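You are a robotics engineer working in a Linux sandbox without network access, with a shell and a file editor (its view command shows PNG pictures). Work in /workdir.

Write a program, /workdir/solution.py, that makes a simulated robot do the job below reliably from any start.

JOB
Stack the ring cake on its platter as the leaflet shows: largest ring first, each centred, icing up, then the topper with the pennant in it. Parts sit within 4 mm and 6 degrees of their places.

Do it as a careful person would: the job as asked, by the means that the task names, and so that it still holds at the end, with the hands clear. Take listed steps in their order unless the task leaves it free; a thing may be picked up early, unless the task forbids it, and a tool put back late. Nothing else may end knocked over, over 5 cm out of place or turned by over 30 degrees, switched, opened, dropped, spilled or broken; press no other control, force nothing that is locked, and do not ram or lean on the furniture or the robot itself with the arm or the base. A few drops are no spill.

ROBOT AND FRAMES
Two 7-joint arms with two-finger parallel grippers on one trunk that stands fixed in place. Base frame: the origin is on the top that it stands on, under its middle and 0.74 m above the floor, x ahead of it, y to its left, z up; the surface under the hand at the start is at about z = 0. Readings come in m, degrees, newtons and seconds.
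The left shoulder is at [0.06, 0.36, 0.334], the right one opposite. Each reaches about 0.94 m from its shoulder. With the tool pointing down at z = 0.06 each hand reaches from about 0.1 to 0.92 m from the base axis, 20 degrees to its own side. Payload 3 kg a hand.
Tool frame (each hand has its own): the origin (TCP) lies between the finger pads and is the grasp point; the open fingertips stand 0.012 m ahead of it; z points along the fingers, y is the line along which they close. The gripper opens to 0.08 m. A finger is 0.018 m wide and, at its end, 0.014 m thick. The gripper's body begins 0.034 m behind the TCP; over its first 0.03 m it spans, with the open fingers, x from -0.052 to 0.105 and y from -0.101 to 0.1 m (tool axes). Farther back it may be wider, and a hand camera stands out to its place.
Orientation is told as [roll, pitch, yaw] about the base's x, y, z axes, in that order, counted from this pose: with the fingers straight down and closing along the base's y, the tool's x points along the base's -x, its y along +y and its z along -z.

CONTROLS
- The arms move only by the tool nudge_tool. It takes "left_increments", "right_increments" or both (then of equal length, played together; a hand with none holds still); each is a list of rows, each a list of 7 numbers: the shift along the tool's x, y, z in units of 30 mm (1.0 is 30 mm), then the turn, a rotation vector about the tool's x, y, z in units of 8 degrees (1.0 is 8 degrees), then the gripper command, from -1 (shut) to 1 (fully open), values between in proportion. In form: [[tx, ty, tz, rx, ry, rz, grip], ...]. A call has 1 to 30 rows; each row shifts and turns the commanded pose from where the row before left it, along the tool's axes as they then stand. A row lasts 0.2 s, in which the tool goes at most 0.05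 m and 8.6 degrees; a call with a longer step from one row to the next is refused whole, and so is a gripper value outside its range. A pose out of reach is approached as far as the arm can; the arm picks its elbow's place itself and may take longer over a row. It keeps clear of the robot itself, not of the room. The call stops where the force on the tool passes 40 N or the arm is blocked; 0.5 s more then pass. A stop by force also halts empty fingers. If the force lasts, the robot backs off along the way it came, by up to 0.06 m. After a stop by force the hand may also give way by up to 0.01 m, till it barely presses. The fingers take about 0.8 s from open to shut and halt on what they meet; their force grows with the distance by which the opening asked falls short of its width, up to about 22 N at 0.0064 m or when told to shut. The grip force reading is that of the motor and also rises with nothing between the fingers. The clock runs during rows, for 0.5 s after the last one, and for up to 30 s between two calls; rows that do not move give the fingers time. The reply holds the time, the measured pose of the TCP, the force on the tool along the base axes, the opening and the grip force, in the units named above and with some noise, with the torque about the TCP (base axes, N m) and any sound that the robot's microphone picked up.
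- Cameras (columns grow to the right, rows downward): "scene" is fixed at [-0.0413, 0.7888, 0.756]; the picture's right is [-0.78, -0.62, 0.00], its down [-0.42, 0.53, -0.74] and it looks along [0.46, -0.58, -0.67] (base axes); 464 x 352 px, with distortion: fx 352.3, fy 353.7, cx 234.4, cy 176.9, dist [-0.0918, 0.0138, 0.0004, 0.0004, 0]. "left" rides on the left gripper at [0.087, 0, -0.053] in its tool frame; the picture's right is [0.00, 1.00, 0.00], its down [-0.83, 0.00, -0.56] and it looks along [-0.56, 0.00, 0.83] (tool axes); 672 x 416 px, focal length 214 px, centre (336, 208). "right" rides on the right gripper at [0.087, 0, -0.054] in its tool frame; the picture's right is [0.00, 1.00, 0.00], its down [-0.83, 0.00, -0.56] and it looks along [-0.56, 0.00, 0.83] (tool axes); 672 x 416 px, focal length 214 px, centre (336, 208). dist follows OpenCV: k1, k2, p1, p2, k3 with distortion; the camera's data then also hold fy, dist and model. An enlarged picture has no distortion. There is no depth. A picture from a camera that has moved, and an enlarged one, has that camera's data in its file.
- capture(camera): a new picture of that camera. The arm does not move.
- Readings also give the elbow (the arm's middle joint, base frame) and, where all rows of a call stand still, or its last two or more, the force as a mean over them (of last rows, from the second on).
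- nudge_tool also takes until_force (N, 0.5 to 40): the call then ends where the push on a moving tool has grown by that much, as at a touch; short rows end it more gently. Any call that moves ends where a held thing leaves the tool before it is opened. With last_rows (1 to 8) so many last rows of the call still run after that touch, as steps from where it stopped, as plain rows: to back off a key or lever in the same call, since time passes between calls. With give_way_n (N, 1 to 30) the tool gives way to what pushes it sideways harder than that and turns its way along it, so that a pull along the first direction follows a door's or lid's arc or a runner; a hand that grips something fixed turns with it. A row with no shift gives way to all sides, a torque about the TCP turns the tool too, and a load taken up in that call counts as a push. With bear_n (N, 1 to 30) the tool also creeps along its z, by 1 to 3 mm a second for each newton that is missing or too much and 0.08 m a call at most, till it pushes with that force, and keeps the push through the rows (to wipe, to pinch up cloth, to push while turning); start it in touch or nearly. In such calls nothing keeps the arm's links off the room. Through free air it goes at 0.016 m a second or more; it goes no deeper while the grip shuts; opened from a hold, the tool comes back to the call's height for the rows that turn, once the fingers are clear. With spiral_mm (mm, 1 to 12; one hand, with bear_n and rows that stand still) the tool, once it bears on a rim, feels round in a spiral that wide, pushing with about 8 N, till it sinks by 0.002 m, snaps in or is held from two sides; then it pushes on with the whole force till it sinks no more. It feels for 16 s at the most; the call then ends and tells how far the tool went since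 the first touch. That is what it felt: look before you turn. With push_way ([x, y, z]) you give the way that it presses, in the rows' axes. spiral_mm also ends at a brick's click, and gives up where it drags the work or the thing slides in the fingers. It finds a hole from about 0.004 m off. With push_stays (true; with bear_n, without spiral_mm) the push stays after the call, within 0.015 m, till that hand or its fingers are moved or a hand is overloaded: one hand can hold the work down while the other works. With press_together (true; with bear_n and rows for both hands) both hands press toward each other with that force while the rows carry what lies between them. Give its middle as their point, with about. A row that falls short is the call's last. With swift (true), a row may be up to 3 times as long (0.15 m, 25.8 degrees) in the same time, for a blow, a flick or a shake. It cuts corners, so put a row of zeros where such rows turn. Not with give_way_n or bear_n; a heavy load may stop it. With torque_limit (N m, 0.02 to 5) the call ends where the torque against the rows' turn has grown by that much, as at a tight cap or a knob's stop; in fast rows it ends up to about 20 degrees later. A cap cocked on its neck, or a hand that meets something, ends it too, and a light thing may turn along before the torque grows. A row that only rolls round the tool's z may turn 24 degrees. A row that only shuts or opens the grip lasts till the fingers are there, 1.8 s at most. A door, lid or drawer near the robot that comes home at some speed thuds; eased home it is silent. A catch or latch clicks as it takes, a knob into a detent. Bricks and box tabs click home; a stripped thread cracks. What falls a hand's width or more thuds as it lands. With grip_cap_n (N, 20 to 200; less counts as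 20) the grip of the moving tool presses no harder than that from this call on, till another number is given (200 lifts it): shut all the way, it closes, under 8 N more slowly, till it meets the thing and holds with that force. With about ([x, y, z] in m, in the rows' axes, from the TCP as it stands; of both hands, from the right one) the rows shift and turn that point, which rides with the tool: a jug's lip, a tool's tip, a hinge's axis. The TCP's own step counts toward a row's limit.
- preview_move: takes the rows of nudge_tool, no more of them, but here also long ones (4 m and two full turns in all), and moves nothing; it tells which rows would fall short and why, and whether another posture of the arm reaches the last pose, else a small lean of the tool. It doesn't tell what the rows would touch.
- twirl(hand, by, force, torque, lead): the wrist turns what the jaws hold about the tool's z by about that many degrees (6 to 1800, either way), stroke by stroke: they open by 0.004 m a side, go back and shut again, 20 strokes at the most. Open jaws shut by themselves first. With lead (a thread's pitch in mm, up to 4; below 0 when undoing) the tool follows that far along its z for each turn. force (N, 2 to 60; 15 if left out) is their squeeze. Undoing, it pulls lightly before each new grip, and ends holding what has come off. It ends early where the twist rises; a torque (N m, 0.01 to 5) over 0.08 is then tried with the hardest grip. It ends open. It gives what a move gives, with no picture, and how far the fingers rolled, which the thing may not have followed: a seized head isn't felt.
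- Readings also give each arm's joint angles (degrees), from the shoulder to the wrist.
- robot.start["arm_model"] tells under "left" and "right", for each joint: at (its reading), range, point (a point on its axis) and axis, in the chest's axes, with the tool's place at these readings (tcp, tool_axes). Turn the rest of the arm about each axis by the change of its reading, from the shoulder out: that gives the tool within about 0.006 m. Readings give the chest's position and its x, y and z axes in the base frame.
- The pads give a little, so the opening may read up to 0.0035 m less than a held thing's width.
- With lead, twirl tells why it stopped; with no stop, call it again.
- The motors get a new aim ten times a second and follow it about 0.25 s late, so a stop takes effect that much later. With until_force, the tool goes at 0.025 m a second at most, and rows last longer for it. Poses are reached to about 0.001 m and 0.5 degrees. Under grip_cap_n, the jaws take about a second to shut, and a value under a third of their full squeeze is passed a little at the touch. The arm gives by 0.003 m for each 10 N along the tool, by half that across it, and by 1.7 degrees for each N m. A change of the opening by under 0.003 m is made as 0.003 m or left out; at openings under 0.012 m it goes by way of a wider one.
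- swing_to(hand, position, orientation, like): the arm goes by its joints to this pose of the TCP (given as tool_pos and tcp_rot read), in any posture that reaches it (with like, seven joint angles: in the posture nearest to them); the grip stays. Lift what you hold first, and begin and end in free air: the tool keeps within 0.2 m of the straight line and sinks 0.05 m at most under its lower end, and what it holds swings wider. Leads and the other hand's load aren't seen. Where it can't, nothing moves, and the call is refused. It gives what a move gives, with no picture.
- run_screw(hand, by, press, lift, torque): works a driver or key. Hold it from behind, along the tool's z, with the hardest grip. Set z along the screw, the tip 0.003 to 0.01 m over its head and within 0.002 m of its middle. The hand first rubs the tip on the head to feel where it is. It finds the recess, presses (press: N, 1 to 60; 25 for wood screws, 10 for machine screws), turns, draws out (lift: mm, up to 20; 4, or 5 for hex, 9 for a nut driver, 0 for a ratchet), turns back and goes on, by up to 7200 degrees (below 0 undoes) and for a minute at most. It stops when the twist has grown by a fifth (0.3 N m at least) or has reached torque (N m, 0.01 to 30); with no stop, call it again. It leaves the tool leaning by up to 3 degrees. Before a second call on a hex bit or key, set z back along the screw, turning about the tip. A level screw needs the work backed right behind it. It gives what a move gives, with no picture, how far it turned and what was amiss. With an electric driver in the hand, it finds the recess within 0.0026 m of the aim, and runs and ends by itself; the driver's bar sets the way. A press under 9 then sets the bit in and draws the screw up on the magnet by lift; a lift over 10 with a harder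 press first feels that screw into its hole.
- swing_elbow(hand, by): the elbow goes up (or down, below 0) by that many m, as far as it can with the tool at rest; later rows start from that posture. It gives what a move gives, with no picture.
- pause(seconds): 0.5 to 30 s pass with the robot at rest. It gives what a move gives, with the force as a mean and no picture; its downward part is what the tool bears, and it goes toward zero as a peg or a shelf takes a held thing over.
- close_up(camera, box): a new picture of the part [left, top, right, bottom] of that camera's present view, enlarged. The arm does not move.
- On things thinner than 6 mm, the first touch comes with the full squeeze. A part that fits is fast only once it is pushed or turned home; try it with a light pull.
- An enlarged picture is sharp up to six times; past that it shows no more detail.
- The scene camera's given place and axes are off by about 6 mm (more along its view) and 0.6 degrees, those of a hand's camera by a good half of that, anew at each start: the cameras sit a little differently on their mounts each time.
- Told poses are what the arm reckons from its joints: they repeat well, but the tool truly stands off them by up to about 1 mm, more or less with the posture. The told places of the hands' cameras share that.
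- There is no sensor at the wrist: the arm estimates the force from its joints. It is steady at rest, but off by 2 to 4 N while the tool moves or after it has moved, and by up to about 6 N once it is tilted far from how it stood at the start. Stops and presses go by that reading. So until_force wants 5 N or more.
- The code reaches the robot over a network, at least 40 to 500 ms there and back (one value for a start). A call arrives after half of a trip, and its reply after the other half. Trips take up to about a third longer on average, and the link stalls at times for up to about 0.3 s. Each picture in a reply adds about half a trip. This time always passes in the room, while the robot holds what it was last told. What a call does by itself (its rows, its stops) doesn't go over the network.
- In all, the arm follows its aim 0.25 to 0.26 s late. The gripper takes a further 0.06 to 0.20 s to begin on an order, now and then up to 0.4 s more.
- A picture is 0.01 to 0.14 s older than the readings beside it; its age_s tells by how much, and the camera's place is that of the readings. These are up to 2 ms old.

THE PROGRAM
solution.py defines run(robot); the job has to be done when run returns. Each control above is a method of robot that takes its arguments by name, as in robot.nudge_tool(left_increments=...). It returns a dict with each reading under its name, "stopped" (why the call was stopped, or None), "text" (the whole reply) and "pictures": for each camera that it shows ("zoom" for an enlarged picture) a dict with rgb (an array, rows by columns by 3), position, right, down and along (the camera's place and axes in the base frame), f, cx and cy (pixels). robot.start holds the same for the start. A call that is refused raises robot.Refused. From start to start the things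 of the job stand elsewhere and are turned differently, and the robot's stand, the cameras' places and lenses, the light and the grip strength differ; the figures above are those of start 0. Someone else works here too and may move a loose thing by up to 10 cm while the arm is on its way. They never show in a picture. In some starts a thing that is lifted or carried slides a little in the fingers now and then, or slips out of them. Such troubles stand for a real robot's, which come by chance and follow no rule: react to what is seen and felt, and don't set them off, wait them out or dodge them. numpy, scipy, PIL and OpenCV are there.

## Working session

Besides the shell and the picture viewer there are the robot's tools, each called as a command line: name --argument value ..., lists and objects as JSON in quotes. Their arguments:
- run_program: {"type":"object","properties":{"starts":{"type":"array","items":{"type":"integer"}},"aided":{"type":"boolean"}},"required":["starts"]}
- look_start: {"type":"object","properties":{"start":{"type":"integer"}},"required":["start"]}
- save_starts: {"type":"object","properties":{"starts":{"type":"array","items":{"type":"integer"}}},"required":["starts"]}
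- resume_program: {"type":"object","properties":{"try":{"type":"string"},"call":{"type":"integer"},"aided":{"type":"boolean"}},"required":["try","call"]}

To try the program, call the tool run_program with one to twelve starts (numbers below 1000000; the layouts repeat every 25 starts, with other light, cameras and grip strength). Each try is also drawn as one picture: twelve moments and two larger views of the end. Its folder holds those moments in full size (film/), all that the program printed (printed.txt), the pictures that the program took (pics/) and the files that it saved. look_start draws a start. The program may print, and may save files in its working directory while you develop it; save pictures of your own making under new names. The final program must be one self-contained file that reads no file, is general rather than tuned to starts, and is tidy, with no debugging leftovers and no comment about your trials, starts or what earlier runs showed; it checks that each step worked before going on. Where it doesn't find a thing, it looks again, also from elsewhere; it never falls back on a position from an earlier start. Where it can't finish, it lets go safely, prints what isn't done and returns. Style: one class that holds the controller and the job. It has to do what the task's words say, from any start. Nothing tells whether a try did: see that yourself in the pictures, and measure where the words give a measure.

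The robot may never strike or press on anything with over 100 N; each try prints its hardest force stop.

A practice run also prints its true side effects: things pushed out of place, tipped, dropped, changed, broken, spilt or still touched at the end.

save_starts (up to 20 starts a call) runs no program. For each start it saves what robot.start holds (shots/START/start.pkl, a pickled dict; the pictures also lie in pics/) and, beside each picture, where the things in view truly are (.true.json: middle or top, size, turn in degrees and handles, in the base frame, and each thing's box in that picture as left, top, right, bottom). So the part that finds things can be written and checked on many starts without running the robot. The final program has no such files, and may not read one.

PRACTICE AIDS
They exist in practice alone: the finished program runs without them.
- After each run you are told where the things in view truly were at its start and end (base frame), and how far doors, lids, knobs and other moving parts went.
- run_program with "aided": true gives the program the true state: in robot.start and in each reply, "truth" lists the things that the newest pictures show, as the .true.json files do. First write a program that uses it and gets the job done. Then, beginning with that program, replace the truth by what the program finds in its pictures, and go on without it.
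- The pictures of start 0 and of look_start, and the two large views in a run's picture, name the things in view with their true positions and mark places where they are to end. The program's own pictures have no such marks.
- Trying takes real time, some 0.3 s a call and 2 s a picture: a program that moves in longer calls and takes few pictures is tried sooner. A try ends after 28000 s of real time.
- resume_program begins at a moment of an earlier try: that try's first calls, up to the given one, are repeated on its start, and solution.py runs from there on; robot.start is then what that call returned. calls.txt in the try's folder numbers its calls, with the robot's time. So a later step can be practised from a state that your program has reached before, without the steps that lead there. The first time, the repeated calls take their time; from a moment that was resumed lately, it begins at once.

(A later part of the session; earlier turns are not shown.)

```bash
cd /workdir && sed -n 420,860p job.py
```

```text
    def park(self, hand):
        """Puts a hand out of the way, beside its shoulder."""
        parked = self.swing(hand, frame(self.shoulder[hand] + [0.13, 0.35 * SIDE[hand], 0.02], facing(30 * SIDE[hand])))
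        if parked:
            self.working.discard(hand)
        return parked

    def look_down(self, hand, spot, height):
        """Brings a camera, that of `hand` if it can, over a spot, facing down, and takes a picture."""
        balls, rotations = self.obstacles(), [facing(yaw, 20) for yaw in range(0, 360, 15)]
        over = [frame(np.r_[spot[:2], height] - rotation @ CAMERA, rotation) for rotation in rotations]
        for hand in (hand, OTHER[hand]):
            boxes, roll = self.hand_boxes(self.opening[hand]), self.posture(hand, self.aim[hand])[2]
            poses = [pose for pose in over if self.ease(hand, pose) > 0 and self.clearance(pose, boxes, balls) > 0.025]
            poses.sort(key=lambda pose: abs(self.posture(hand, pose)[2] - roll) / 180 - self.ease(hand, pose))
            if poses and not self.held[hand] and self.travel(hand, poses[0]):
                return self.look(hand)
        return None

    # ------------------------------------------------------------------ vision

    def view(self, hand, picture):
        """A picture, as logarithms of its colours, with the camera's corrected pose."""
        axes = Rotation.from_matrix(np.c_[picture["right"], picture["down"], picture["along"]]).as_matrix()
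        return SimpleNamespace(hand=hand, tool=self.tool(hand), opening=self.readings[hand + "_gripper_width"],
                               eye=frame(picture["position"], axes) @ self.mount[hand],
                               f=picture["f"], centre=np.array([picture["cx"], picture["cy"]]) - 0.5,
                               colour=np.log(np.asarray(picture["rgb"], np.float32) + 8))

    def look(self, hand, point=None, zoom=1.0):
        """Takes a picture with a hand's camera, enlarged round a point if one is given."""
        if point is None:
            return self.view(hand, self.robot.capture(camera=hand)["pictures"][hand])
        camera = self.camera[hand]
        size = np.array(camera.colour.shape[1::-1])
        pixel = self.project(camera, place_points(camera.tool @ np.linalg.inv(self.tool(hand)), point))
        half = size / zoom / 2
        pixel = np.clip(np.nan_to_num(pixel), half, size - half)
        box = [*(pixel - half).tolist(), *(pixel + half).tolist()]
        return self.view(hand, self.robot.close_up(camera=hand, box=box)["pictures"]["zoom"])

    def project(self, view, points):
        """The pixels at which points appear; NaN for those behind the camera."""
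        local = (points - view.eye[:3, 3]) @ view.eye[:3, :3]
        return view.centre + view.f * local[..., :2] / np.where(local[..., 2:] > 0.02, local[..., 2:], np.nan)

    def sample(self, view, points):
        """The colours seen at a table of points, freed of the camera's colour cast; NaN outside the picture."""
        if not points.size:
            return points
        pixels = np.nan_to_num(self.project(view, points), nan=-9).clip(-9, 9000).astype(np.float32)
        return cv2.remap(view.colour, pixels, None, cv2.INTER_LINEAR, borderValue=(np.nan,) * 3) - self.cast[view.hand]

    def outline(self, name, pose, eye):
        """A thing's edges seen from `eye`, in its own frame: points, normals, and the contrast that falls across."""
        eye = place_points(np.linalg.inv(pose), eye)
        if name in self.stack and name in RINGS:
            points, normals = ring_edges(eye, name)
            inner = np.hypot(points[:, 0], points[:, 1]) < mid_radius(name)
            parts = [(points[inner], normals[inner], WARM if name > 130 else LIGHT)]
        elif name in RINGS:
            parts = [(*ring_edges(eye, name), WARM)]
        elif name == "platter":
            parts = [(*rim_edge(eye, 0.0795, 0, 120), LIGHT), (*rim_edge(eye, 0.083, 0, 120), -LIGHT)]
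        elif name == "topper":
            side = -1 if eye[2] > TOPPER_HEIGHT else 1
            parts = [(*rim_edge(eye, TOPPER_RADIUS, TOPPER_HEIGHT, 48, side), -side * RED),
                     (*rim_edge(eye, TOPPER_RADIUS, 0.0231, 48, 1), RED),
                     (*rim_edge(eye, TOPPER_RADIUS, 0.0159, 48, 1), -RED),
                     (*rim_edge(eye, TOPPER_RADIUS, 0.0071, 48, 1), RED),
                     (*side_edges(eye, TOPPER_RADIUS, np.r_[0.009:0.0151:0.001, 0.024:0.0301:0.001]), RED)]
            if unit(eye - TOPPER_HEIGHT * UP)[2] > 0.2:
                parts.append((*rim_edge(eye, 0.00345, TOPPER_HEIGHT, 32), -LIGHT))
            if unit(eye)[2] < -0.8:
                parts = [(*rim_edge(eye, FLANGE_RADIUS, 0, 48), -LIGHT)]
        else:
            grips = [np.linalg.inv(load[1])[2, 3] for load in self.held.values() if load and load[0] == name]
            bare = grips or not upright(pose)
            top = 0.014 if grips and unit(eye[:2])[1] < -0.9 else min([0.071, *grips]) - 0.019
            parts = [(*side_edges(eye, STICK_RADIUS, np.arange(0.003 if bare else 0.029, top, 0.001)), ANY),
                     (*side_edges(eye, 0.0045, KNOB[2] + np.linspace(-0.001, 0.001, 5)), WARM)]
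            if bare:
                parts.append((*foot_edge(eye, STICK_RADIUS), ANY))
            if bare and not grips:
                parts.append((*flag_edges(eye), -BLUE))
        return [np.vstack([np.broadcast_to(part[column], part[0].shape) for part in parts]) for column in range(3)]

    def hidden(self, view, points, balls):
        """Tells which points lie behind one of the balls or behind a finger of the hand that looks."""
        rays = points - view.eye[:3, 3]
        length = np.linalg.norm(rays, axis=1, keepdims=True)
        centres = balls[:, :3] - view.eye[:3, 3]
        along = rays / length @ centres.T
        behind = (np.sum(centres ** 2, axis=1) - along ** 2 < balls[:, 3] ** 2) & (along < length - balls[:, 3])
        centres, halves = (part[4:] for part in self.hand_boxes(view.opening))
        centres = centres - place_points(np.linalg.inv(view.tool), view.eye[:3, 3])
        rays = (rays @ view.tool[:3, :3])[:, None] + 1e-9
        middle, half = centres / rays, np.abs(halves / rays)
        return behind.any(1) | ((middle - half).max(2) < np.minimum((middle + half).min(2), 1)).any(1)

    def edges(self, view, name, pose, reach, balls):
        """Searches across a thing's expected outline.

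        Returns the outline's visible points, their normals, the offsets of the edges found (NaN where
        there is none) and the size of a pixel there.
        """
        points, normals, contrast = self.outline(name, pose, view.eye[:3, 3])
        points, normals = place_points(pose, points), normals @ pose[:3, :3].T
        pixel = 1e-4 / np.linalg.norm(self.project(view, points + 1e-4 * normals) - self.project(view, points), axis=1)
        step = np.maximum(np.nan_to_num(pixel) / 2, reach / 16)
        ticks = np.arange(-21, 22)
        colours = self.sample(view, points[:, None] + (step[:, None] * ticks)[..., None] * normals[:, None])
        visible = np.isfinite(colours[:, 16:27]).all((1, 2)) & ~self.hidden(view, points, balls)
        points, normals, contrast, pixel, step, colours = (
            array[visible] for array in (points, normals, contrast, pixel, step, colours))
        inside = (colours[:, :-10] + colours[:, 2:-8]) / 2
        change = np.nan_to_num(inside - (colours[:, 8:-2] + colours[:, 10:]) / 2)
        signed = contrast.any(1, keepdims=True)
        strength = np.where(signed, np.einsum("pkc,pc->pk", change, contrast), np.linalg.norm(change, axis=2))
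        if name in RINGS or name == "pennant":
            golden = (inside @ WARM > (0.3 if name in RINGS else 0.15)) & (inside @ RED < 0.6)
            strength *= golden | (contrast @ BLUE < 0)[:, None]
        distance = np.abs(ticks[5:-5]) * step[:, None] / np.maximum(reach, 2 * pixel)[:, None]
        best = np.argmax(strength * (1 - 0.3 * distance ** 2) * (distance <= 1), axis=1)
        rows = np.arange(len(best))
        window = np.exp(np.nan_to_num(colours[rows[:, None], best[:, None] + np.arange(11)]))
        fall = -np.diff(np.einsum("pkc,pc->pk", window, np.where(signed, contrast, change[rows, best])), axis=1)
        fall = np.maximum(fall - 0.4 * fall.max(1, keepdims=True), 0) + 1e-9
        offsets = (ticks[best] + fall @ np.arange(0.5, 10) / fall.sum(1)) * step
        return points, normals, np.where(strength[rows, best] > 0.25, offsets, np.nan), pixel

    def fit(self, views, guesses, reach=0.01, camera_error=(0.0005, 0.002)):
        """Refines the poses of things, and of the cameras on their mounts, by the edges in the views.

        `guesses` gives each thing's pose and its spread (level, height, tilt). Returns the poses, the
        share of each outline that was found, and the corrections of the two cameras.
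        """
        spread = [[level, level, height, tilt, tilt, tilt] for _, (level, height, tilt) in guesses.values()]
        spread = np.r_[np.ravel(spread), np.tile(np.repeat(camera_error, 3), 2)]
        state, poses, share = np.zeros(len(spread)), {}, {}
        for reach in (reach, reach, reach / 2, 0.003, 0.002, 0.001, None):
            steps = [frame(part[:3], turn(part[3:])) for part in state.reshape(-1, 6)]
            for (name, (pose, _)), change in zip(guesses.items(), state.reshape(-1, 6)):
                poses[name] = frame(pose[:3, 3] + change[:3], turn(pose[:3, :3] @ change[3:]) @ pose[:3, :3])
            if reach is None:
                return poses, share, dict(zip(HANDS, steps[-2:]))
            slopes, misses, tolerances = [], [], []
            for index, name in enumerate(guesses):
                balls, found = self.screens(name, poses), []
                for view in views:
                    camera = len(guesses) + HANDS.index(view.hand)
                    eye = view.eye @ steps[camera]
                    points, normals, offsets, pixel = self.edges(SimpleNamespace(**{**vars(view), "eye": eye}),
                                                                 name, poses[name], reach, balls)
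                    found.append(np.abs(offsets) < np.maximum(pixel, 0.0008))
                    slope = np.zeros((len(points), len(steps), 2, 3))
                    slope[:, index, 0], slope[:, camera, 0] = normals, -normals @ eye[:3, :3]
                    slope[:, index, 1] = np.cross(points - poses[name][:3, 3], normals) @ poses[name][:3, :3]
                    slope[:, camera, 1] = -np.cross(points - eye[:3, 3], normals) @ eye[:3, :3]
                    noise, seen = np.hypot(pixel, 0.0004), np.isfinite(offsets)
                    slopes.append((slope.reshape(-1, len(spread)) * spread / noise[:, None])[seen])
                    misses.append((offsets / noise)[seen])
                    tolerances.append((np.maximum(reach / 4, pixel / 2) / noise)[seen])
                found = np.concatenate(found)
                share[name] = found.sum() / max(len(found), 30)
            slopes, misses, tolerances = np.vstack(slopes), np.concatenate(misses), np.concatenate(tolerances)
            change = np.zeros(len(spread))
            for _ in range(5):
                weighted = slopes.T / (1 + ((misses - slopes @ change) / tolerances) ** 2)
                change = np.linalg.solve(weighted @ slopes + np.eye(len(spread)),
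                                         weighted @ misses - state / np.maximum(spread, 1e-12))
            state += change * spread

    def screens(self, name, poses):
        """The balls that may hide a part of the thing."""
        shapes = [np.zeros((0, 4))]
        carried = {load[0]: self.tool(hand) @ load[1] for hand, load in self.held.items() if load}
        on_top = name in self.stack or name in carried
        for other, pose in {**self.things, **carried, **poses}.items():
            if other not in (name, "platter") and not (on_top and other in self.stack):
                shapes.append(self.balls(other, pose))
        return np.vstack(shapes)

    def flag_share(self, views, poses):
        """For each pose of the pennant, the share of its flag's visible points that lie on blue in the views."""
        roots = np.outer(np.linspace(0.054, 0.076, 5), UP)
        flag = np.vstack([roots + part * (FLAG_TIP - roots) for part in np.linspace(0.45, 0.95, 11)])
        points, balls = np.stack([place_points(pose, flag) for pose in poses]), self.screens("pennant", {})
        blue = np.array([-self.sample(view, points) @ BLUE / 0.5 for view in views]).clip(0, 1)
        for values, view in zip(blue, views):
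            values[self.hidden(view, points.reshape(-1, 3), balls).reshape(values.shape)] = np.nan
        return np.nansum(blue, axis=(0, 2)) / np.maximum(np.isfinite(blue).sum(axis=(0, 2)), len(flag) / 2)

    def follow_flag(self, views, pose):
        """Turns the pennant's pose about its stick till the flag lies on the blue in the views."""
        poses = [pose @ frame(0, turn(angle * UP)) for angle in np.radians(np.arange(-40, 41))]
        shares = self.flag_share(views, poses)
        return poses[shares.argmax()] if np.ptp(shares) > 0.15 else pose

    def probes(self, name, stance):
        """Pairs of points in a thing's frame, and the contrast that is expected from the first to the second."""
        if name in RINGS:
            middle = mid_radius(name)
            return [(circle(middle + side * 0.006, 0.008, 16), circle(middle + side * 0.0145, 0.008, 16), WARM / 0.8)
                    for side in (1, -1)]
        if name == "platter":
            return [(circle(radius, 0, 32), circle(0.0812, 0, 32), LIGHT / 0.3) for radius in (0.076, 0.086)]
        if name == "topper" and upright(stance):
            return [(circle(0.006, 0.026, 12), circle(0.026, 0.026, 12), RED / 0.6)]
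        if name == "topper" and stance[2, 2] < -0.8:
            flange = circle(0.012, 0, 12)
            return [(flange, 1.9 * flange, LIGHT / 0.8), (0.25 * flange - PEG_LENGTH * UP, flange, WARM / 0.3),
                    (flange, 1.9 * flange, WARM / 0.25)]
        if name == "topper":
            arc = circle(TOPPER_RADIUS, 0, 8)[3:6]
            low, white, high, flange = (arc + height * UP for height in (0.0115, 0.0195, 0.027, 0.003))
            return [(low, white, RED / 0.6), (high, white, RED / 0.6), (low, flange * [1.3, 1.3, 1], RED / 0.6),
                    (high[::2], high[::2] * [0, 2.4, 1], RED / 0.6), (flange * [1.3, 1.3, 1], low, LIGHT / 0.5)]
        flag = np.array([[0, -0.01, 0.059], [0, -0.01, 0.069], [0, -0.018, 0.064], [0, -0.028, 0.064]])
        pairs = [(np.outer([0.03, 0.037, 0.044, 0.05], UP), flag, WARM / 1.2), (np.tile(KNOB, (4, 1)), flag, WARM / 2)]
        if upright(stance):
            return pairs + [(np.tile(KNOB, (6, 1)), circle(0.01, KNOB[2], 6), WARM / 0.6)]
        stick = np.outer([0.005, 0.018, 0.032, 0.046, 0.082], UP)
        aside = unit(np.cross(stance[2, :3], UP)) * 0.009
        around = np.array([[0, -0.024, 0.048], [0, -0.033, 0.054], [0, -0.033, 0.075], [0, -0.022, 0.081]])
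        pairs += [(np.repeat(around, 3, axis=0), np.tile(flag[:3], (4, 1)), BLUE / 0.3)]
        return pairs + [(stick, stick + side * aside, WARM / 0.6) for side in (1, -1)]

    def ground(self, height):
        """A level grid of points, 2 mm apart, over the space ahead of the robot."""
        x, y = np.meshgrid(np.arange(0.08, 0.66, 0.002), np.arange(-0.5, 0.75, 0.002), indexing="ij")
        return np.stack([x, y, np.full_like(x, height)], axis=-1)

    def search(self, name, views, stances):
        """Slides a thing's probes over the board in each stance and returns the best pose with its score."""
        best, best_score, ground, area = None, 0.0, self.ground(0), self.area
        for other in set(RINGS) & set(self.things) - {name}:
            if name in RINGS and abs(other - name) < 35:
                area = area & (np.linalg.norm(ground[..., :2] - self.things[other][:2, 3], axis=2) > 0.015)
        for view in views:
            plans = {}
            for stance in stances:
                score, count = 0, 0
                for first, second, contrast in self.probes(name, stance):
                    for pair in zip(place_points(stance, first), place_points(stance, second)):
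                        values = []
                        for x, y, z in np.rint(np.array(pair) / 0.002).astype(int):
                            key = (z, *contrast)
                            if key not in plans:
                                plan = self.sample(view, self.ground(z * 0.002)) @ contrast.astype(np.float32)
                                plans[key] = np.pad(plan, 50, constant_values=np.nan)
                            values.append(plans[key][50 + x:x - 50, 50 + y:y - 50])
                        score, count = score + np.fmin(np.fmax(values[0] - values[1], 0), 1), count + 1
                score = cv2.GaussianBlur(score / count, (0, 0), 0.8) * area
                cell = np.unravel_index(score.argmax(), score.shape)
                if score[cell] > best_score:
                    best, best_score = frame(ground[cell]) @ stance, score[cell]
        return best, best_score

    # ------------------------------------------------------------------ finding

    def find_board(self, views):
        """Finds the board as the large cool-coloured patch on the table, and each camera's colour cast on it."""
        ground = self.ground(BOARD_HEIGHT)
        warmth = np.nan_to_num(np.fmin.reduce([self.sample(view, ground) @ WARM for view in views]), nan=1)
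        level = np.percentile(warmth, 15)
        rows = longest_run((warmth < level + 0.12).mean(1) > 0.12)
        columns = longest_run((warmth[rows[0]:rows[1] + 1] < level + 0.35).mean(0) > 0.15)
        if level > 0.15 or np.ptp(rows) < 120 or np.ptp(columns) < 350:
            return False
        self.board = ground[rows, columns, :2]
        self.area = np.all(np.abs(ground[..., :2] - self.board.mean(0)) < np.ptp(self.board, axis=0) / 2 + 0.02, axis=2)
        self.fixtures = fences(self.board)
        for view in views:
            colours = self.sample(view, ground)[self.area]
            bare = colours[colours @ WARM < np.nanpercentile(colours @ WARM, 50)]
            self.cast[view.hand] += np.median(bare, axis=0) - BOARD_COLOUR
        return True

    def stances(self, name):
        """The ways in which a thing may rest, each as a list of poses; the usual one comes first."""
        if name == "pennant":  # standing, lying on the board, lying along the platter's rim
            ways = [(-0.001, 0, [0], 30), (0.003, 89, [0, 180], 6), (0.023, 89, [35, 145], 6)]
        elif name == "topper":  # standing, lying, upside down
            ways = [(0.013, 0, [0], 360), (0.016, 99, [0], 12), (TOPPER_HEIGHT, 180, [0], 360)]
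        elif name == "platter":
            ways = [(PLATTER_HEIGHT, 0, [0], 360)]
        else:  # flat, leaning on something
            ways = [(0, 0, [0], 360), (0.01, 20, [0], 45)]
        return [[frame((BOARD_HEIGHT + height) * UP, Rotation.from_euler("zyz", angles, degrees=True).as_matrix())
                 for angles in product(rolls, [tilt], range(0, 360, step))] for height, tilt, rolls, step in ways]

    def spot(self, name, views, ways=None):
        """Searches the views for a thing, and notes the pose that explains its colours and its outline best.

        The pennant shows by its outline and by its flag; it is only taken to have fallen where both agree.
        """
        best, best_score = None, 0
        for rank, stances in enumerate(ways or self.stances(name)):
            pose, score = self.search(name, views, stances)
            if score > 0.45:
                poses, share, _ = self.fit(views, {name: (pose, (0.005, 0.004, 0.2) if rank else (0.005, 0, 0))}, 0.004)
                signs = [share[name], *(self.flag_share(views, [poses[name]]) if name == "pennant" else ())]
                score += sum(signs) - 0.08 * (rank > 0)
                if (min(signs) if rank else max(signs)) > 0.45 and score > best_score:
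                    best, best_score = poses[name], score
        if best is not None:
            self.note(name, best)
        return best is not None

    def note(self, name, pose):
        """Notes where a thing is; what stands on the platter goes with it."""
        if name == "platter" and self.stack:
            shift = frame(pose[:3, 3] - self.things[name][:3, 3])
            self.things.update({part: shift @ self.things[part] for part in self.stack})
        self.things[name] = pose
        self.home.setdefault(name, pose)

    def see(self, view, name, shifts=([0, 0, 0],)):
        """Tells whether a resting thing is about where it was, or at one of the shifts from there, and notes it."""
        spread, reach = ((0.002, 0, 0.02), 0.003) if name == "pennant" else ((0.01, 0, 0), 0.01)
        if not upright(self.things[name]):
            spread, reach = (0.003, 0.0005, 0.04), 0.005
        fits = []
        for shift in shifts:
            fits.append(self.fit([view], {name: (frame(shift) @ self.things[name], spread)}, reach))
            if fits[-1][1][name] > 0.9:
                break
        poses, share, _ = max(fits, key=lambda fit: fit[1][name])
        found = share[name] > (0.25 if name == "pennant" else 0.45)
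        if found:
            self.note(name, poses[name])
        return found

    def find(self, name):
        """Looks for a thing from above: first where it was last, then all along the board."""
        spots = [self.things[name][:2, 3]] if name in self.things else []
        spots += list(self.board.mean(0) + [(0, 0), (0, 0.28), (0, -0.28), (-0.08, 0.14), (-0.08, -0.14)])
        for spot in spots:
            hand = "left" if spot[1] > 0.15 else "right"
            view = self.look_down(hand, spot, 0.36)
            if view and self.spot(name, [view]):
                if self.things[name][2, 2] > 0.99 and name != "pennant":
                    return True
                spot = self.things[name][:2, 3]
                views = [self.look_down(hand, spot + shift, 0.25) for shift in ((0.05, 0.07), (0.05, -0.07))]
                if self.spot(name, [view, *filter(None, views)]):
                    return True
        return False

    def enlarge(self, view, name):
        """Returns an enlarged picture of the ring below the camera, and its pose, with the height told by its size."""
        pose = self.things[name]
        view = self.look(view.hand, place_points(pose, RING_HEIGHT * UP), 1750 * (view.eye - pose)[2, 3] / (name + 15))
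        return view, self.fit([view], {name: (pose, (0.002, 0.01, 0))}, 0.003)[0][name]

    def shows_icing(self, view, name, pose):
        """Tells whether the white marks of icing are seen on the outer slope of a ring."""
        warmth = self.sample(view, place_points(pose, circle(mid_radius(name) + 0.0048, 0.0115, 720))[None]) @ WARM
        return np.mean(warmth < 0.7 * np.nanmedian(warmth)) > 0.02

    def hole_is_clear(self, view, name, pose):
        """Tells whether a ring's hole is free of bright crust, as it is unless the ring beneath lies astray."""
        radii = np.r_[mid_radius(name), (name / 2000 - RING_WALL) * np.linspace(0.3, 0.85, 8)]
        points = np.stack([place_points(pose, circle(radius, RING_HEIGHT / 2, 90)) for radius in radii])
        gold = np.exp(self.sample(view, points)) @ WARM
        return np.mean(gold[1:] > 0.62 * np.nanmedian(gold[0])) < 0.08

    def browning(self, name, upper):
        """The spectrum of a ring's browning along the circle on which ring `upper` rests, or None if it isn't seen."""
        centre = self.things[name][:3, 3]
        view = self.look_down(self.hand, centre, centre[2] + 0.2)
        if not view or not self.see(view, name):
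            return None
        view, pose = self.enlarge(view, name)
        radii = mid_radius(upper) + np.linspace(0, 0.003, 16)
        rounded = np.maximum(np.abs(radii - mid_radius(name)) - 0.0027, 0)
        heights = RING_HEIGHT - 0.0055 + np.sqrt(0.0055 ** 2 - rounded ** 2)
        points = np.stack([place_points(pose, circle(*band, 360)) for band in zip(radii, heights)])
        bands = (self.sample(view, points) @ RED).reshape(4, 4, -1).mean(1)
        spectrum = np.fft.rfft(np.nan_to_num(bands - np.nanmean(bands)))[:, :25] * np.sqrt(np.arange(25))
        spectrum[:, :3] = 0
        return spectrum / np.linalg.norm(spectrum)

    def find_turn(self, name):
        """Notes how a ring is turned against the one that is to bear it, by the pattern of browning that they share."""
        lower, upper = self.browning(name + 10, name), self.browning(name, name)
        if lower is not None and upper is not None:
            match = 180 * np.fft.irfft(np.sum(upper * lower.conj(), axis=0), 360)
            if match.max() > 0.55:
                self.things[name] = self.things[name] @ frame(0, turn(np.radians(match.argmax()) * UP))

    def survey(self):
        """Finds the board and the things on it, and calibrates the hands' cameras on the rings."""
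        for x, pitch in ((0.42, 22), (0.38, 10), (0.46, 0)):
            views = [self.look(hand) for hand, y in (("right", -0.1), ("left", 0.34))
                     if self.travel(hand, frame([x, y, 0.28], facing(0, pitch)))]
            if self.find_board(views):
                break
        else:
            return False
        for name in (*RINGS, "platter", "topper", "pennant"):
            pose, score = self.search(name, views, self.stances(name)[0])
            if score > 0.45:
                self.things[name] = pose
        for hand, y, yaw, pitch in (("left", 0.27, -110, 10), ("left", 0.17, 70, 0),
                                    ("right", -0.23, 110, 10), ("right", -0.03, -70, 0)):
            pose = frame([*(self.board.mean(0) + [0.04, y]), 0.16], facing(yaw, pitch))
            while self.clearance(pose, self.hand_boxes(self.opening[hand]), self.obstacles()) < 0.03:
                pose = raised(pose, 0.01)
            if self.travel(hand, pose):
                views.append(self.look(hand))
        rings = {name: (self.things[name], (0.01, 0.0002, 0)) for name in RINGS if name in self.things}
        if len(rings) < 3:
            return False
        self.mount = self.fit(views, rings, 0.012, camera_error=(0.004, 0.007))[2]
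        for view in (*views, *self.camera.values()):
            view.eye = view.eye @ self.mount[view.hand]
        self.find_board(views[:2])
        for name in (*RINGS, "platter", "topper", "pennant"):
            if not self.spot(name, views, self.stances(name)[:1]):
                self.things.pop(name, None)
        for name, holder in (("topper", (0.037, 0.013)), ("pennant", (0.029, 0.02))):
            if name in self.things:
                self.fixtures = np.vstack([self.fixtures, block(self.things[name][:2, 3], *holder)])
        return "platter" in self.things or self.find("platter")

    # ------------------------------------------------------------------ planning

    def seat(self, name):
        """The pose in which a part is to end. Each ring is turned against the one below, so that it beds in calmly."""
        platter = self.things["platter"][:3, 3]
        if name in RINGS:
            level = RINGS.index(name)
            return frame(platter + level * RING_HEIGHT * UP, turn(np.radians(15) * level * UP))
        if name == "topper":
            axis = 0.75 * self.things[RINGS[-1]][:2, 3] + 0.25 * platter[:2]
            return frame([*axis, platter[2] + len(RINGS) * RING_HEIGHT])
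        return frame(place_points(self.things["topper"], (TOPPER_HEIGHT - SOCKET_DEPTH) * UP))

    def off_centre(self, pose):
```

```bash
cd /workdir && sed -n 860,1335p job.py
```

```text
    def off_centre(self, pose):
        """The distance of a pose from the platter's axis."""
        return np.hypot(*(pose - self.things["platter"])[:2, 3])

    def grip_plan(self, name):
        """Returns the opening to arrive with, the opening that holds, and the fingers' offset from the axis."""
        if name == "topper":
            return 0.042, 0.017, 0.0
        if name == "pennant":
            return 0.024, 0.0, 0.0
        if name in SMALL_RINGS:
            return min(0.08, name / 1000 + 0.018), name / 1000 - 0.005, 0.0
        hole = name / 2000 - RING_WALL
        reach = min(np.sqrt(hole ** 2 - FINGER_HALF ** 2), 0.0507)
        touch = 2 * (reach - FINGER_THICK)
        return touch - 0.013, touch + 0.0024, 1.05 * (np.sqrt(hole ** 2 - reach ** 2) - FINGER_HALF)

    def grasp(self, name, yaw, pitch):
        """The pose of the hand in the frame of the thing that it holds."""
        rotation, lean = facing(yaw, pitch), np.radians(pitch)
        if name in RINGS:
            back = TIP_AHEAD + (FINGER_HALF * np.sin(lean) - 0.0065) / np.cos(lean)
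            return frame(0.008 * UP - back * rotation[:, 2] + self.grip_plan(name)[2] * facing(yaw)[:, 0], rotation)
        if abs(pitch) < 45:
            return frame((0.02 if name == "topper" else 0.071) * UP, rotation)
        height, back = (0.02, 0.006) if name == "topper" else (0.044, 0.01 + FINGER_HALF * np.cos(lean))
        return frame(height * UP - back * rotation[:, 2], rotation)

    def wide_enough(self, name, grip):
        """The opening with which to arrive for a grip; one that lies askew to the part needs more."""
        slant = abs(grip[2, 1])
        if name == "pennant":
            return (0.024 + 0.014 * slant) / np.sqrt(1.001 - slant ** 2)
        return 0.056 if name == "topper" and slant > 0.1 else self.grip_plan(name)[0]

    def grip_choices(self, hand, name, pose, pitch):
        """The ways to hold a thing in a pose with level jaws: score, roll of the wrist, yaw and pose of the hand."""
        boxes = self.hand_boxes(self.grip_plan(name)[0])
        below = ("platter", *self.stack) if self.off_centre(pose) < OVER_CAKE and pitch >= 0 else ()
        balls = self.obstacles(name, *below)
        balls = balls[np.linalg.norm(balls[:, :2] - pose[:2, 3], axis=1) < 0.25]
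        choices = []
        for yaw in range(0, 360, 10):
            grasp = pose @ self.grasp(name, yaw, pitch)
            ease = min(self.ease(hand, grasp), self.ease(hand, raised(grasp, 0.05)))
            if ease > 0 and abs(grasp[2, 1]) < 0.1 and (upright(pose) or (grasp[2, 2] < -0.85 and grasp[2, 0] > -0.2)):
                room = min(self.clearance(raised(grasp, z), boxes, balls) for z in (0, 0.03, 0.07))
                if room > 0.001:
                    choices.append((ease + 2 * min(room / 0.012, 1), self.posture(hand, grasp)[2], yaw, grasp))
        return choices

    def plan(self, name):
        """Chooses how to bring a part to its seat: the hand, its grip on the part, and its pose at the end.

        A part that sits far astray on the cake, or on a bad bed, goes back to the board to bare the one beneath.
        """
        best, best_score, pose = None, -np.inf, self.things[name]
        astray = name in self.stack and name != "pennant" and (self.undermined or self.off_centre(pose) > 0.006)
        target = self.home[name] if astray else self.seat(name)
        pitches = (-85, -75) if not upright(pose) else (0,) if name == "pennant" else (0, 10, 18, 24, 32, 40)
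        for hand, pitch in product(HANDS, pitches):
            picks, drops = (self.grip_choices(hand, name, place, pitch) for place in (pose, target))
            effort = abs(pose[1, 3] - self.shoulder[hand][1]) + upright(pose) * pitch / 25
            roll = self.posture(hand, self.aim[hand])[2]
            for (pick_score, pick_roll, yaw, _), (drop_score, drop_roll, drop_yaw, release) in product(picks, drops):
                twist = 0 if sideways(release) else abs(drop_roll - pick_roll)
                if twist > 150 or (name in RINGS[1:] and (drop_yaw - yaw) % 30):
                    continue
                if name == "pennant" and yaw % 180 != 90 * upright(pose):
                    continue
                score = pick_score + drop_score - twist / 150 - abs(pick_roll - roll) / 500 - effort
                score += 0.5 * (name not in RINGS and drop_yaw == yaw)
                if score > best_score:
                    best, best_score = (hand, self.grasp(name, yaw, pitch), release), score
        return best

    def plan_detour(self, name):
        """Chooses how to bring a fallen part to the open middle of the board, turned handily for the next grip.

        A part that is pinched askew swings square to the jaws, and needs room for that. A topper that stands
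        on its head is set down at a slant, so that it comes to lie.
        """
        best, best_score, pose, balls = None, -np.inf, self.things[name], self.obstacles(name)
        heading, inverted = np.degrees(np.arctan2(pose[1, 2], pose[0, 2])), pose[2, 2] < -0.8
        if name == "topper":
            heights, back, period, pitches = (0.0105,), 0.003, 90, (0, -12) if inverted else (0, -12, 12, 25)
        else:
            heights, back, period, pitches = (0.044, 0.028, 0.012), 0.01, 180, (0, -6, 6)
        for hand, yaw, pitch, height in product(HANDS, range(0, 360, 10), pitches, heights):
            rotation = facing(heading + yaw, pitch)
            point = place_points(pose, height * UP) - (back + FINGER_HALF * abs(rotation[2, 0])) * rotation[:, 2]
            grasp = frame(point, rotation)
            grip = np.linalg.inv(pose) @ grasp
            ease = min(self.ease(hand, grasp), self.ease(hand, raised(grasp, 0.05)))
            if ease <= 0 or self.wide_enough(name, grip) > 0.08:
                continue
            boxes = self.hand_boxes(self.wide_enough(name, grip))
            room = min(self.clearance(raised(grasp, z), boxes, balls) for z in (0, 0.03, 0.07))
            askew = 0 if inverted else (yaw / period + 0.5) % 1 - 0.5
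            squared = frame(point, turn(np.radians(askew * period) * UP)) @ frame(-point) @ pose
            loaded = self.hand_boxes(0, (name, np.linalg.inv(grasp) @ squared))
            room = min(room, self.clearance(grasp, loaded, balls) + 0.002)
            for aside in range(-80, 81, 40) if room > 0.001 else ():
                turned = facing(85 + aside + yaw, 44 if inverted else pitch)
                release = frame([*self.board.mean(0) + [0, -0.15], point[2]], turned)
                score = ease + self.ease(hand, release) + 3 * min(room / 0.008, 1) - 4 * abs(askew)
                score += 20 * height - abs(pitch) / 30 - abs(aside) / 100
                if self.ease(hand, release) > 0 and score > best_score:
                    best, best_score = (hand, grip, release), score
        return best

    def openness(self, spot, balls):
        """Rates the room that an open hand finds at a spot, turned any way: 1 with room to spare, below 0 if tight."""
        boxes, poses = self.hand_boxes(0.04), [frame([*spot[:2], 0.02], facing(yaw)) for yaw in range(0, 360, 30)]
        reached = [max(self.ease(hand, pose) for hand in HANDS) > 0 for pose in poses]
        return np.mean([min(self.clearance(pose, boxes, balls) / 0.005, 1) for pose in poses]) + np.mean(reached) - 1

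    def plan_sweep(self, name):
        """Chooses a hand and a level stroke of its shut fingertips that pushes a part into the open."""
        best, best_score, pose = None, -np.inf, self.things[name]
        middle = place_points(pose, (0.042 if name == "pennant" else 0.01) * UP)
        boxes, own, others = self.hand_boxes(0), self.balls(name, pose), self.obstacles(name)
        others = others[np.linalg.norm(others[:, :2] - middle[:2], axis=1) < 0.25]
        fingers, offsets = [part[4:] for part in boxes], sorted(np.arange(-0.024, 0.025, 0.004), key=abs)
        for heading in range(0, 360, 10):
            way, aside = facing(heading).T[:2]
            gains = {length: self.openness(middle + length * way, others) for length in np.arange(0.015, 0.08, 0.015)}
            for yaw, pitch, roll in product(range(0, 360, 90), (0, -16, 16), (0, -16, 16)):
                rotation = facing(heading + yaw, pitch) @ turn(np.radians([roll, 0, 0]))
                tip = np.r_[middle[:2], BOARD_HEIGHT + np.abs(rotation[2, :2]) @ [FINGER_HALF, FINGER_THICK]]
                for offset in offsets:
                    start = frame(tip - 0.09 * way + offset * aside - TIP_AHEAD * rotation[:, 2], rotation)
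                    for _ in range(3):
                        gap = self.clearance(start, fingers, own)
                        start = frame((gap - 0.004) * way) @ start
                    if gap < 0.006 and all(self.clearance(raised(start, z), boxes, balls) > 0.002
                                           for z in (0, 0.03, 0.07) for balls in (others, own)):
                        break
                else:
                    continue
                ease, hand = max((self.ease(hand, start), hand) for hand in HANDS)
                pushed = self.hand_boxes(0, (name, np.linalg.inv(frame(0.004 * way) @ start) @ pose))
                for length, gain in gains.items():
                    end = frame(length * way) @ start
                    if min(ease, self.ease(hand, end), self.clearance(end, pushed, others) + 0.002,
                           self.clearance(end, boxes, others) - 0.002) <= 0:
                        break
                    score = gain + ease / 5 + 3 * length - 20 * abs(offset) - (abs(pitch) + abs(roll)) / 200
                    score -= 0.6 * way @ pose[:3, 2] * (name == "pennant")
                    if score > best_score:
                        best, best_score = (hand, start, length * way), score
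        return best

    # ------------------------------------------------------------------ handling

    def pinch(self, hand, hold):
        """Closes the fingers lightly on a soft ring, waits till they are at rest, and tells whether they press on it.

        Fingers that stand off the opening asked correct it with a jerk, so the opening that they reach is asked next.
        """
        asked, calm = hold, 0
        for _ in range(10):
            width, force = self.set_opening(hand, asked)
            pressing = abs(width - hold) < 0.0022 and force > 0.6 and not self.readings["stopped"]
            calm = calm + 1 if pressing and abs(width - asked) < 0.0007 else 0
            if calm == 2:
                break
            if pressing:
                asked = width
        return pressing

    def take_hold(self, hand, name):
        """Closes the fingers on a thing, or spreads them in a large ring, and tells whether they met it."""
        hold = self.grip_plan(name)[1]
        if name not in RINGS:
            return self.set_opening(hand, hold)[0] > hold + 0.003
        if name in SMALL_RINGS:
            return self.pinch(hand, hold)
        for asked in (hold, min(hold + 0.0031, 0.08)):
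            if asked - self.set_opening(hand, asked)[0] > 0.001:
                return True
        return False

    def let_go(self, hand, name):
        """Frees the fingers and draws the hand back."""
        if self.held[hand]:
            self.things[name] = self.tool(hand) @ self.held[hand][1]
        self.held[hand] = None
        free, width = self.grip_plan(name)[0], self.readings[hand + "_gripper_width"]
        self.set_opening(hand, free if name in RINGS else max(free, min(width + 0.015, 0.06)))
        way = -self.aim[hand][:3, 2] if sideways(self.aim[hand]) else UP
        self.move(hand, [frame(0.04 * way) @ self.aim[hand]], step=0.015)

    def lower(self, hand, path, step=0.002):
        """Lowers the hand gently. Returns by how much it fell short, as when it touched something."""
        self.move(hand, path, step=step, until_force=5)
        return self.aim[hand][2, 3] - path[-1][2, 3]

    def see_held(self, hand):
        """Returns the pose of the held ring or topper in the tool's frame, or None if it is not seen there."""
        name, held = self.held[hand]
        pose = self.tool(hand) @ held
        view = self.look(hand, place_points(pose, 0.015 * UP), 2.5) if name == "topper" else self.look(hand)
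        squeeze = np.eye(4)
        if name in SMALL_RINGS:
            squeeze[:3, :3] += (view.opening * 1000 / name - 1) * np.outer(held[1, :3], held[1, :3])
        slides = np.arange(0, 0.012 if name in RINGS else SLIDE + 0.001, 0.0055)
        fits = [self.fit([view], {name: (raised(pose, -slide) @ squeeze, (0.002, min(slide, 0.003), 0.03))}, 0.005)
                for slide in slides]
        shares = np.array([fit[1][name] for fit in fits])
        best = np.argmax(shares + 0.08 * (slides == 0))
        seen = np.linalg.inv(view.tool) @ fits[best][0][name] @ np.linalg.inv(squeeze)
        slide = np.linalg.norm((seen - held)[:3, 3])
        if shares[best] < 0.4 or slide > slides[-1] + 0.003:
            return None
        if name in RINGS and slide < 0.002:
            seen[:3, 3] = held[:3, 3]
        return seen if shares[best] > 0.75 or (shares[best] > 0.6 and slide > 0.003) else held

    def check_hold(self, hand):
        """Tells whether the hand still has its load, by touch and by sight, and notes how it lies in the fingers."""
        name, held = self.held[hand]
        felt = self.feels_hold(hand)
        seen = self.see_held(hand) if name != "pennant" else None
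        if felt or (seen is not None and seen is not held):
            self.held[hand] = (name, held if seen is None else seen)
            return True
        self.upset = True
        self.let_go(hand, name)
        return False

    def pick(self, hand, name, grip):
        """Takes a thing, after two more looks at it on the way down. Fails if it has moved or isn't held well."""
        self.opening[hand] = self.wide_enough(name, grip)
        guide = "platter" if name in self.stack else name
        for height in (0.075, 0.03):
            before = self.things[name]
            above = raised(before @ grip, height)
            if not (self.travel(hand, above) if height > 0.05 else self.move(hand, [above])):
                return False
            small = guide in ("topper", "pennant")
            view = self.look(hand, place_points(before, 0.035 * UP), 2) if small else self.look(hand)
            if not self.see(view, guide) or np.linalg.norm((self.things[name] - before)[:3, 3]) > 0.006:
                return False
        grasp = self.things[name] @ grip
        self.move(hand, [raised(grasp, 0.024)], settle=0)
        if name == "pennant" and not upright(self.things[name]):
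            short = self.lower(hand, [raised(grasp, 0.004), raised(grasp, -0.004)], 0.0015) - 0.008
            self.move(hand, [raised(self.aim[hand], -0.0007)])
        else:
            short = self.lower(hand, [grasp], 0.003)
        if short > 0.002 or not self.take_hold(hand, name):
            self.let_go(hand, name)
            return False
        held = np.linalg.inv(self.tool(hand)) @ self.things[name]
        held[1, 3] = 0  # the fingers centre what they hold
        self.held[hand] = (name, held)
        if name in self.stack:
            self.stack.remove(name)
        self.move(hand, [raised(grasp, 0.03)], step=0.012)
        if self.check_hold(hand) and upright(self.things[name]):
            if np.linalg.norm((self.held[hand][1] - held)[:3, 3]) > 0.004:  # it has slid
                self.set_down(hand, self.things[name] @ np.linalg.inv(self.held[hand][1]))
        return self.held[hand] is not None

    def set_down(self, hand, release):
        """Sets the load down on what lies below the given pose of the hand."""
        name = self.held[hand][0]
        above = raised(release, 0.03)
        if self.swing(hand, above) if sideways(self.aim[hand]) else self.cross(hand, above):
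            self.lower(hand, [raised(release, 0.001)])
        self.let_go(hand, name)

    def sweep(self, hand, start, stroke):
        """Feels for the board with shut fingers and strokes gently along it, just clear of it."""
        self.opening[hand], self.upset = 0, True
        if self.travel(hand, raised(start, 0.07)) and self.lower(hand, [raised(start, 0.004)], 0.004) < 0.002:
            self.lower(hand, [raised(start, -0.003)], 0.001)
            self.move(hand, [raised(self.aim[hand], 0.0015)])
            self.move(hand, [frame(stroke) @ self.aim[hand]], step=0.004, until_force=7)
        self.move(hand, [raised(self.aim[hand], 0.05)])

    def over_seat(self, hand, rotation, gap):
        """The pose of the hand in which what it holds stands upright, that far above its seat."""
        name, held = self.held[hand]
        rotation = turn(np.cross(rotation @ held[:3, 2], UP)) @ rotation
        return frame(self.seat(name)[:3, 3] + gap * UP - rotation @ held[:3, 3], rotation)

    def carry(self, hand, rotation):
        """Brings the load over its seat, and looks from there whether the platter is still where it was."""
        name = self.held[hand][0]
        gap = {"topper": PEG_LENGTH + SLIDE, "pennant": SOCKET_DEPTH + SLIDE}.get(name, 0) + 0.014
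        for _ in range(4):
            goal, before = self.over_seat(hand, rotation, gap), self.things["platter"]
            route = self.swing if sideways(goal) else self.cross
            if not route(hand, goal) or (name == "topper" and not self.check_hold(hand)):
                return False
            if not sideways(goal) and not self.see(self.look(hand), "platter"):
                self.move(hand, [raised(goal, 0.08)])
                if not self.spot("platter", [self.look(hand)]):
                    return False
            elif np.linalg.norm(self.things["platter"] - before) < 0.004:
                return self.feels_hold(hand)
        return False

    def put(self, hand, rotation):
        """Lowers a ring or the topper onto its seat and lets go once it is down."""
        name = self.held[hand][0]
        gaps = (PEG_LENGTH + 0.006, 0.0012) if name == "topper" else (0.008, 0.0023 if name > 80 else 0.0033)
        path = [frame(SIGHT_BIAS * rotation[:, 0] * [1, 1, 0]) @ self.over_seat(hand, rotation, gap) for gap in gaps]
        if self.lower(hand, path, 0.003) > 0.002:
            self.move(hand, [raised(path[0], 0.008)])
            return False
        self.let_go(hand, name)
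        return True

    def sight_pennant(self, hand, guesses):
        """Measures the pennant against the topper with the cameras of both hands."""
        point = self.things["topper"][:3, 3] + 0.06 * UP
        views = [self.look(hand, point + 0.015 * UP, 1.3 if sideways(self.aim[hand]) else 2),
                 self.look(OTHER[hand], point, 3.5)]
        topper = self.fit(views, {"topper": (self.things["topper"], (0.003, 0.002, 0.02))}, 0.005)[0]["topper"]
        base = {"topper": (topper, (0.002, 0.002, 0.02))}
        fits = [self.fit(views, {**base, "pennant": (guess, (0.002, 0.002, 0.04))}, 0.002) for guess in guesses]
        poses, share, _ = max(fits, key=lambda fit: fit[1]["pennant"])
        if min(share.values()) < 0.5:
            return None
        self.things["topper"] = poses["topper"]
        return self.follow_flag(views, poses["pennant"])

    def insert(self, hand, rotation):
        """Guides the pennant's foot into the topper while the other hand's camera watches from the side."""
        watcher, turned = OTHER[hand], facing(135 * SIDE[hand], -37)
        eye = self.things["topper"][:3, 3] + 0.04 * UP - 0.26 * turned @ [-0.56, 0, 0.83]
        self.working.add(watcher)
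        if not self.cross(watcher, frame(eye - turned @ CAMERA, turned)):
            return False
        aside = np.cross(rotation[:, 1], UP)
        offsets = [y * aside - z * UP for y in (0, -0.003, 0.003) for z in np.arange(-0.003, SLIDE, 0.003)]
        for attempt in range(6):
            expected = self.tool(hand) @ self.held[hand][1]
            pose = self.sight_pennant(hand, [frame(offset) @ expected for offset in offsets])
            if pose is None or not self.feels_hold(hand):
                return False
            self.held[hand] = ("pennant", np.linalg.inv(self.tool(hand)) @ pose)
            miss = pose[:3, 3] - place_points(self.things["topper"], TOPPER_HEIGHT * UP)
            if miss[2] < 0.005 and np.hypot(*miss[:2]) < 0.0006 + 0.0002 * attempt:
                break
            squared = frame(self.aim[hand][:3, 3], self.held[hand][1][:3, :3].T)  # the flag points to the right
            if pose[0, 0] > 0.7 and not sideways(squared) and self.ease(hand, squared) > 0:
                rotation = squared[:3, :3]
            lag = (self.aim[hand] - self.tool(hand))[:3, 3] * [1, 1, 0] * (miss[2] < 0.005)
            path = [frame(lag) @ self.over_seat(hand, rotation, SOCKET_DEPTH + gap) for gap in (0.01, 0.003)]
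            self.move(hand, path, step=0.003)
            offsets = [-z * UP for z in np.arange(0, 0.01, 0.003)]
        else:
            return False
        if self.lower(hand, [raised(self.aim[hand], 0.002 - SOCKET_DEPTH - miss[2])]) > 0.008:
            self.move(hand, [self.over_seat(hand, rotation, SOCKET_DEPTH + 0.02)], step=0.01)
            return False
        self.let_go(hand, "pennant")
        return True

    # ------------------------------------------------------------------ the job

    def see_seated(self, name):
        """Looks for a part on top of the cake, and notes its pose if it is there."""
        seat = self.seat(name)
        if name == "pennant":
            leans = np.vstack([[0, 0, 0], circle(0.05, 0, 6)])  # the stick has play in the socket
            guesses = [frame(seat[:3, 3], turn(lean) @ self.things[name][:3, :3]) for lean in leans]
            pose = self.sight_pennant(self.hand, guesses) if len(self.working) == 2 else None
            self.things[name] = guesses[0] if pose is None else pose
            return pose is not None
        self.things[name], self.undermined = seat, False
        view = self.look_down(self.hand, seat[:3, 3], max(0.3, seat[2, 3] + 0.2))
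        shifts = np.vstack([[0, 0, 0], circle(0.015, 0, 8), circle(0.03, 0, 12)])
        if not view or not (self.see(view, "platter") or self.spot("platter", [view])):
            return False
        if not self.see(view, name, shifts if name in RINGS else shifts[:1]):
            return False
        if name in RINGS and self.off_centre(self.things[name]) < 0.006:
            view, pose = self.enlarge(view, name)
            sunk = pose[2, 3] < seat[2, 3] - RING_HEIGHT / 2
            self.things[name] = frame([*pose[:2, 3], seat[2, 3] - sunk * RING_HEIGHT], seat[:3, :3])
            self.undermined = sunk or not self.hole_is_clear(view, name, pose)
            self.icing_up = self.shows_icing(view, name, pose)
        return True

    def check(self, name):
        """Finds a part anew, on the cake if it was last over it, and tells whether it sits in its place."""
        if self.off_centre(self.things[name]) < OVER_CAKE:
            if name not in self.stack:
                self.stack.append(name)
            if self.see_seated(name):
                pose, beneath = self.things[name], self.things[("platter", *PARTS)[PARTS.index(name)]]
                level = pose[2, 2] > np.cos(np.radians(5)) and abs((pose - self.seat(name))[2, 3]) < 0.003
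                centred = name == "pennant" or self.off_centre(pose) < 0.003
                return level and centred and np.hypot(*(pose - beneath)[:2, 3]) < 0.0033 and not self.undermined
            self.stack.remove(name)
        if not self.find(name):
            del self.things[name]
        return False

    def install(self, name, hand, grip, release):
        """Takes a part and brings it to its seat or to a spot on the board; what can't be placed is put back."""
        if not self.pick(hand, name, grip):
            return
        if self.off_centre(release @ np.linalg.inv(grip)) > OVER_CAKE:
            self.upset = True
            self.set_down(hand, release)
            return
        for _ in range(3):
            deliver = self.insert if name == "pennant" else self.put
            if (self.carry(hand, release[:3, :3]) and deliver(hand, release[:3, :3])) or not self.held[hand]:
                return
            if not self.feels_hold(hand) and not self.check_hold(hand):
                return
            if OTHER[hand] in self.working:
                self.park(OTHER[hand])
        self.set_down(hand, self.things[name] @ grip)
        self.find("platter")
        self.upset = True

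    def attempt(self, name):
        """Does the next thing that brings a part nearer to its seat."""
        if name in RINGS[1:] and name not in self.stack:
            self.find_turn(name)
        pose = self.things[name]
        plan = self.plan(name) or (not upright(pose) and name not in RINGS and self.plan_detour(name))
        if plan:
            self.install(name, *plan)
        elif name not in self.stack and (name in RINGS or not upright(pose)):
            plan = self.plan_sweep(name)
            if plan:
                self.sweep(*plan)

    def build(self):
        """Installs the parts in their order, and steps back if the one beneath has been upset."""
        attempts = dict.fromkeys(PARTS, 0)
        while self.done < len(PARTS):
            name = PARTS[self.done]
            attempts[name] += 1
            if attempts[name] > 10 or not (name in self.things or self.find(name)):
                return
            self.upset = False
            self.attempt(name)
            if self.check(name):
                if not self.icing_up:
                    print(f"The ring of {name} mm lies icing down, and the hands cannot turn it over.")
                    return
                self.done += 1
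            elif self.upset and self.done and name not in self.stack and not self.check(PARTS[self.done - 1]):
                self.done -= 1

    def run(self):
        """Does the job, leaves the hands empty and clear, and tells what is not done."""
        try:
            if self.survey():
                self.build()
        except self.robot.Refused as refusal:
            print(f"The robot refused a call: {refusal}")
        for hand, load in self.held.items():
            if load:
                self.set_down(hand, self.things[load[0]] @ np.linalg.inv(load[1]))
        for hand in sorted(self.working):
            self.park(hand)
        self.travel("left", frame(self.shoulder["left"] + [0.42, 0.15, 0.02], facing(0)))  # leaves the cake in view
        left = [f"ring of {name} mm" if name in RINGS else name for name in PARTS[self.done:]]
        if not left and self.off_centre(self.things["topper"]) > 0.004:
            left = ["the top of the cake, which has shifted"]
        print("Not in place: " + ", ".join(left) if left else "The cake is stacked, with topper and pennant.")


def run(robot):
    RingCake(robot).run()
```

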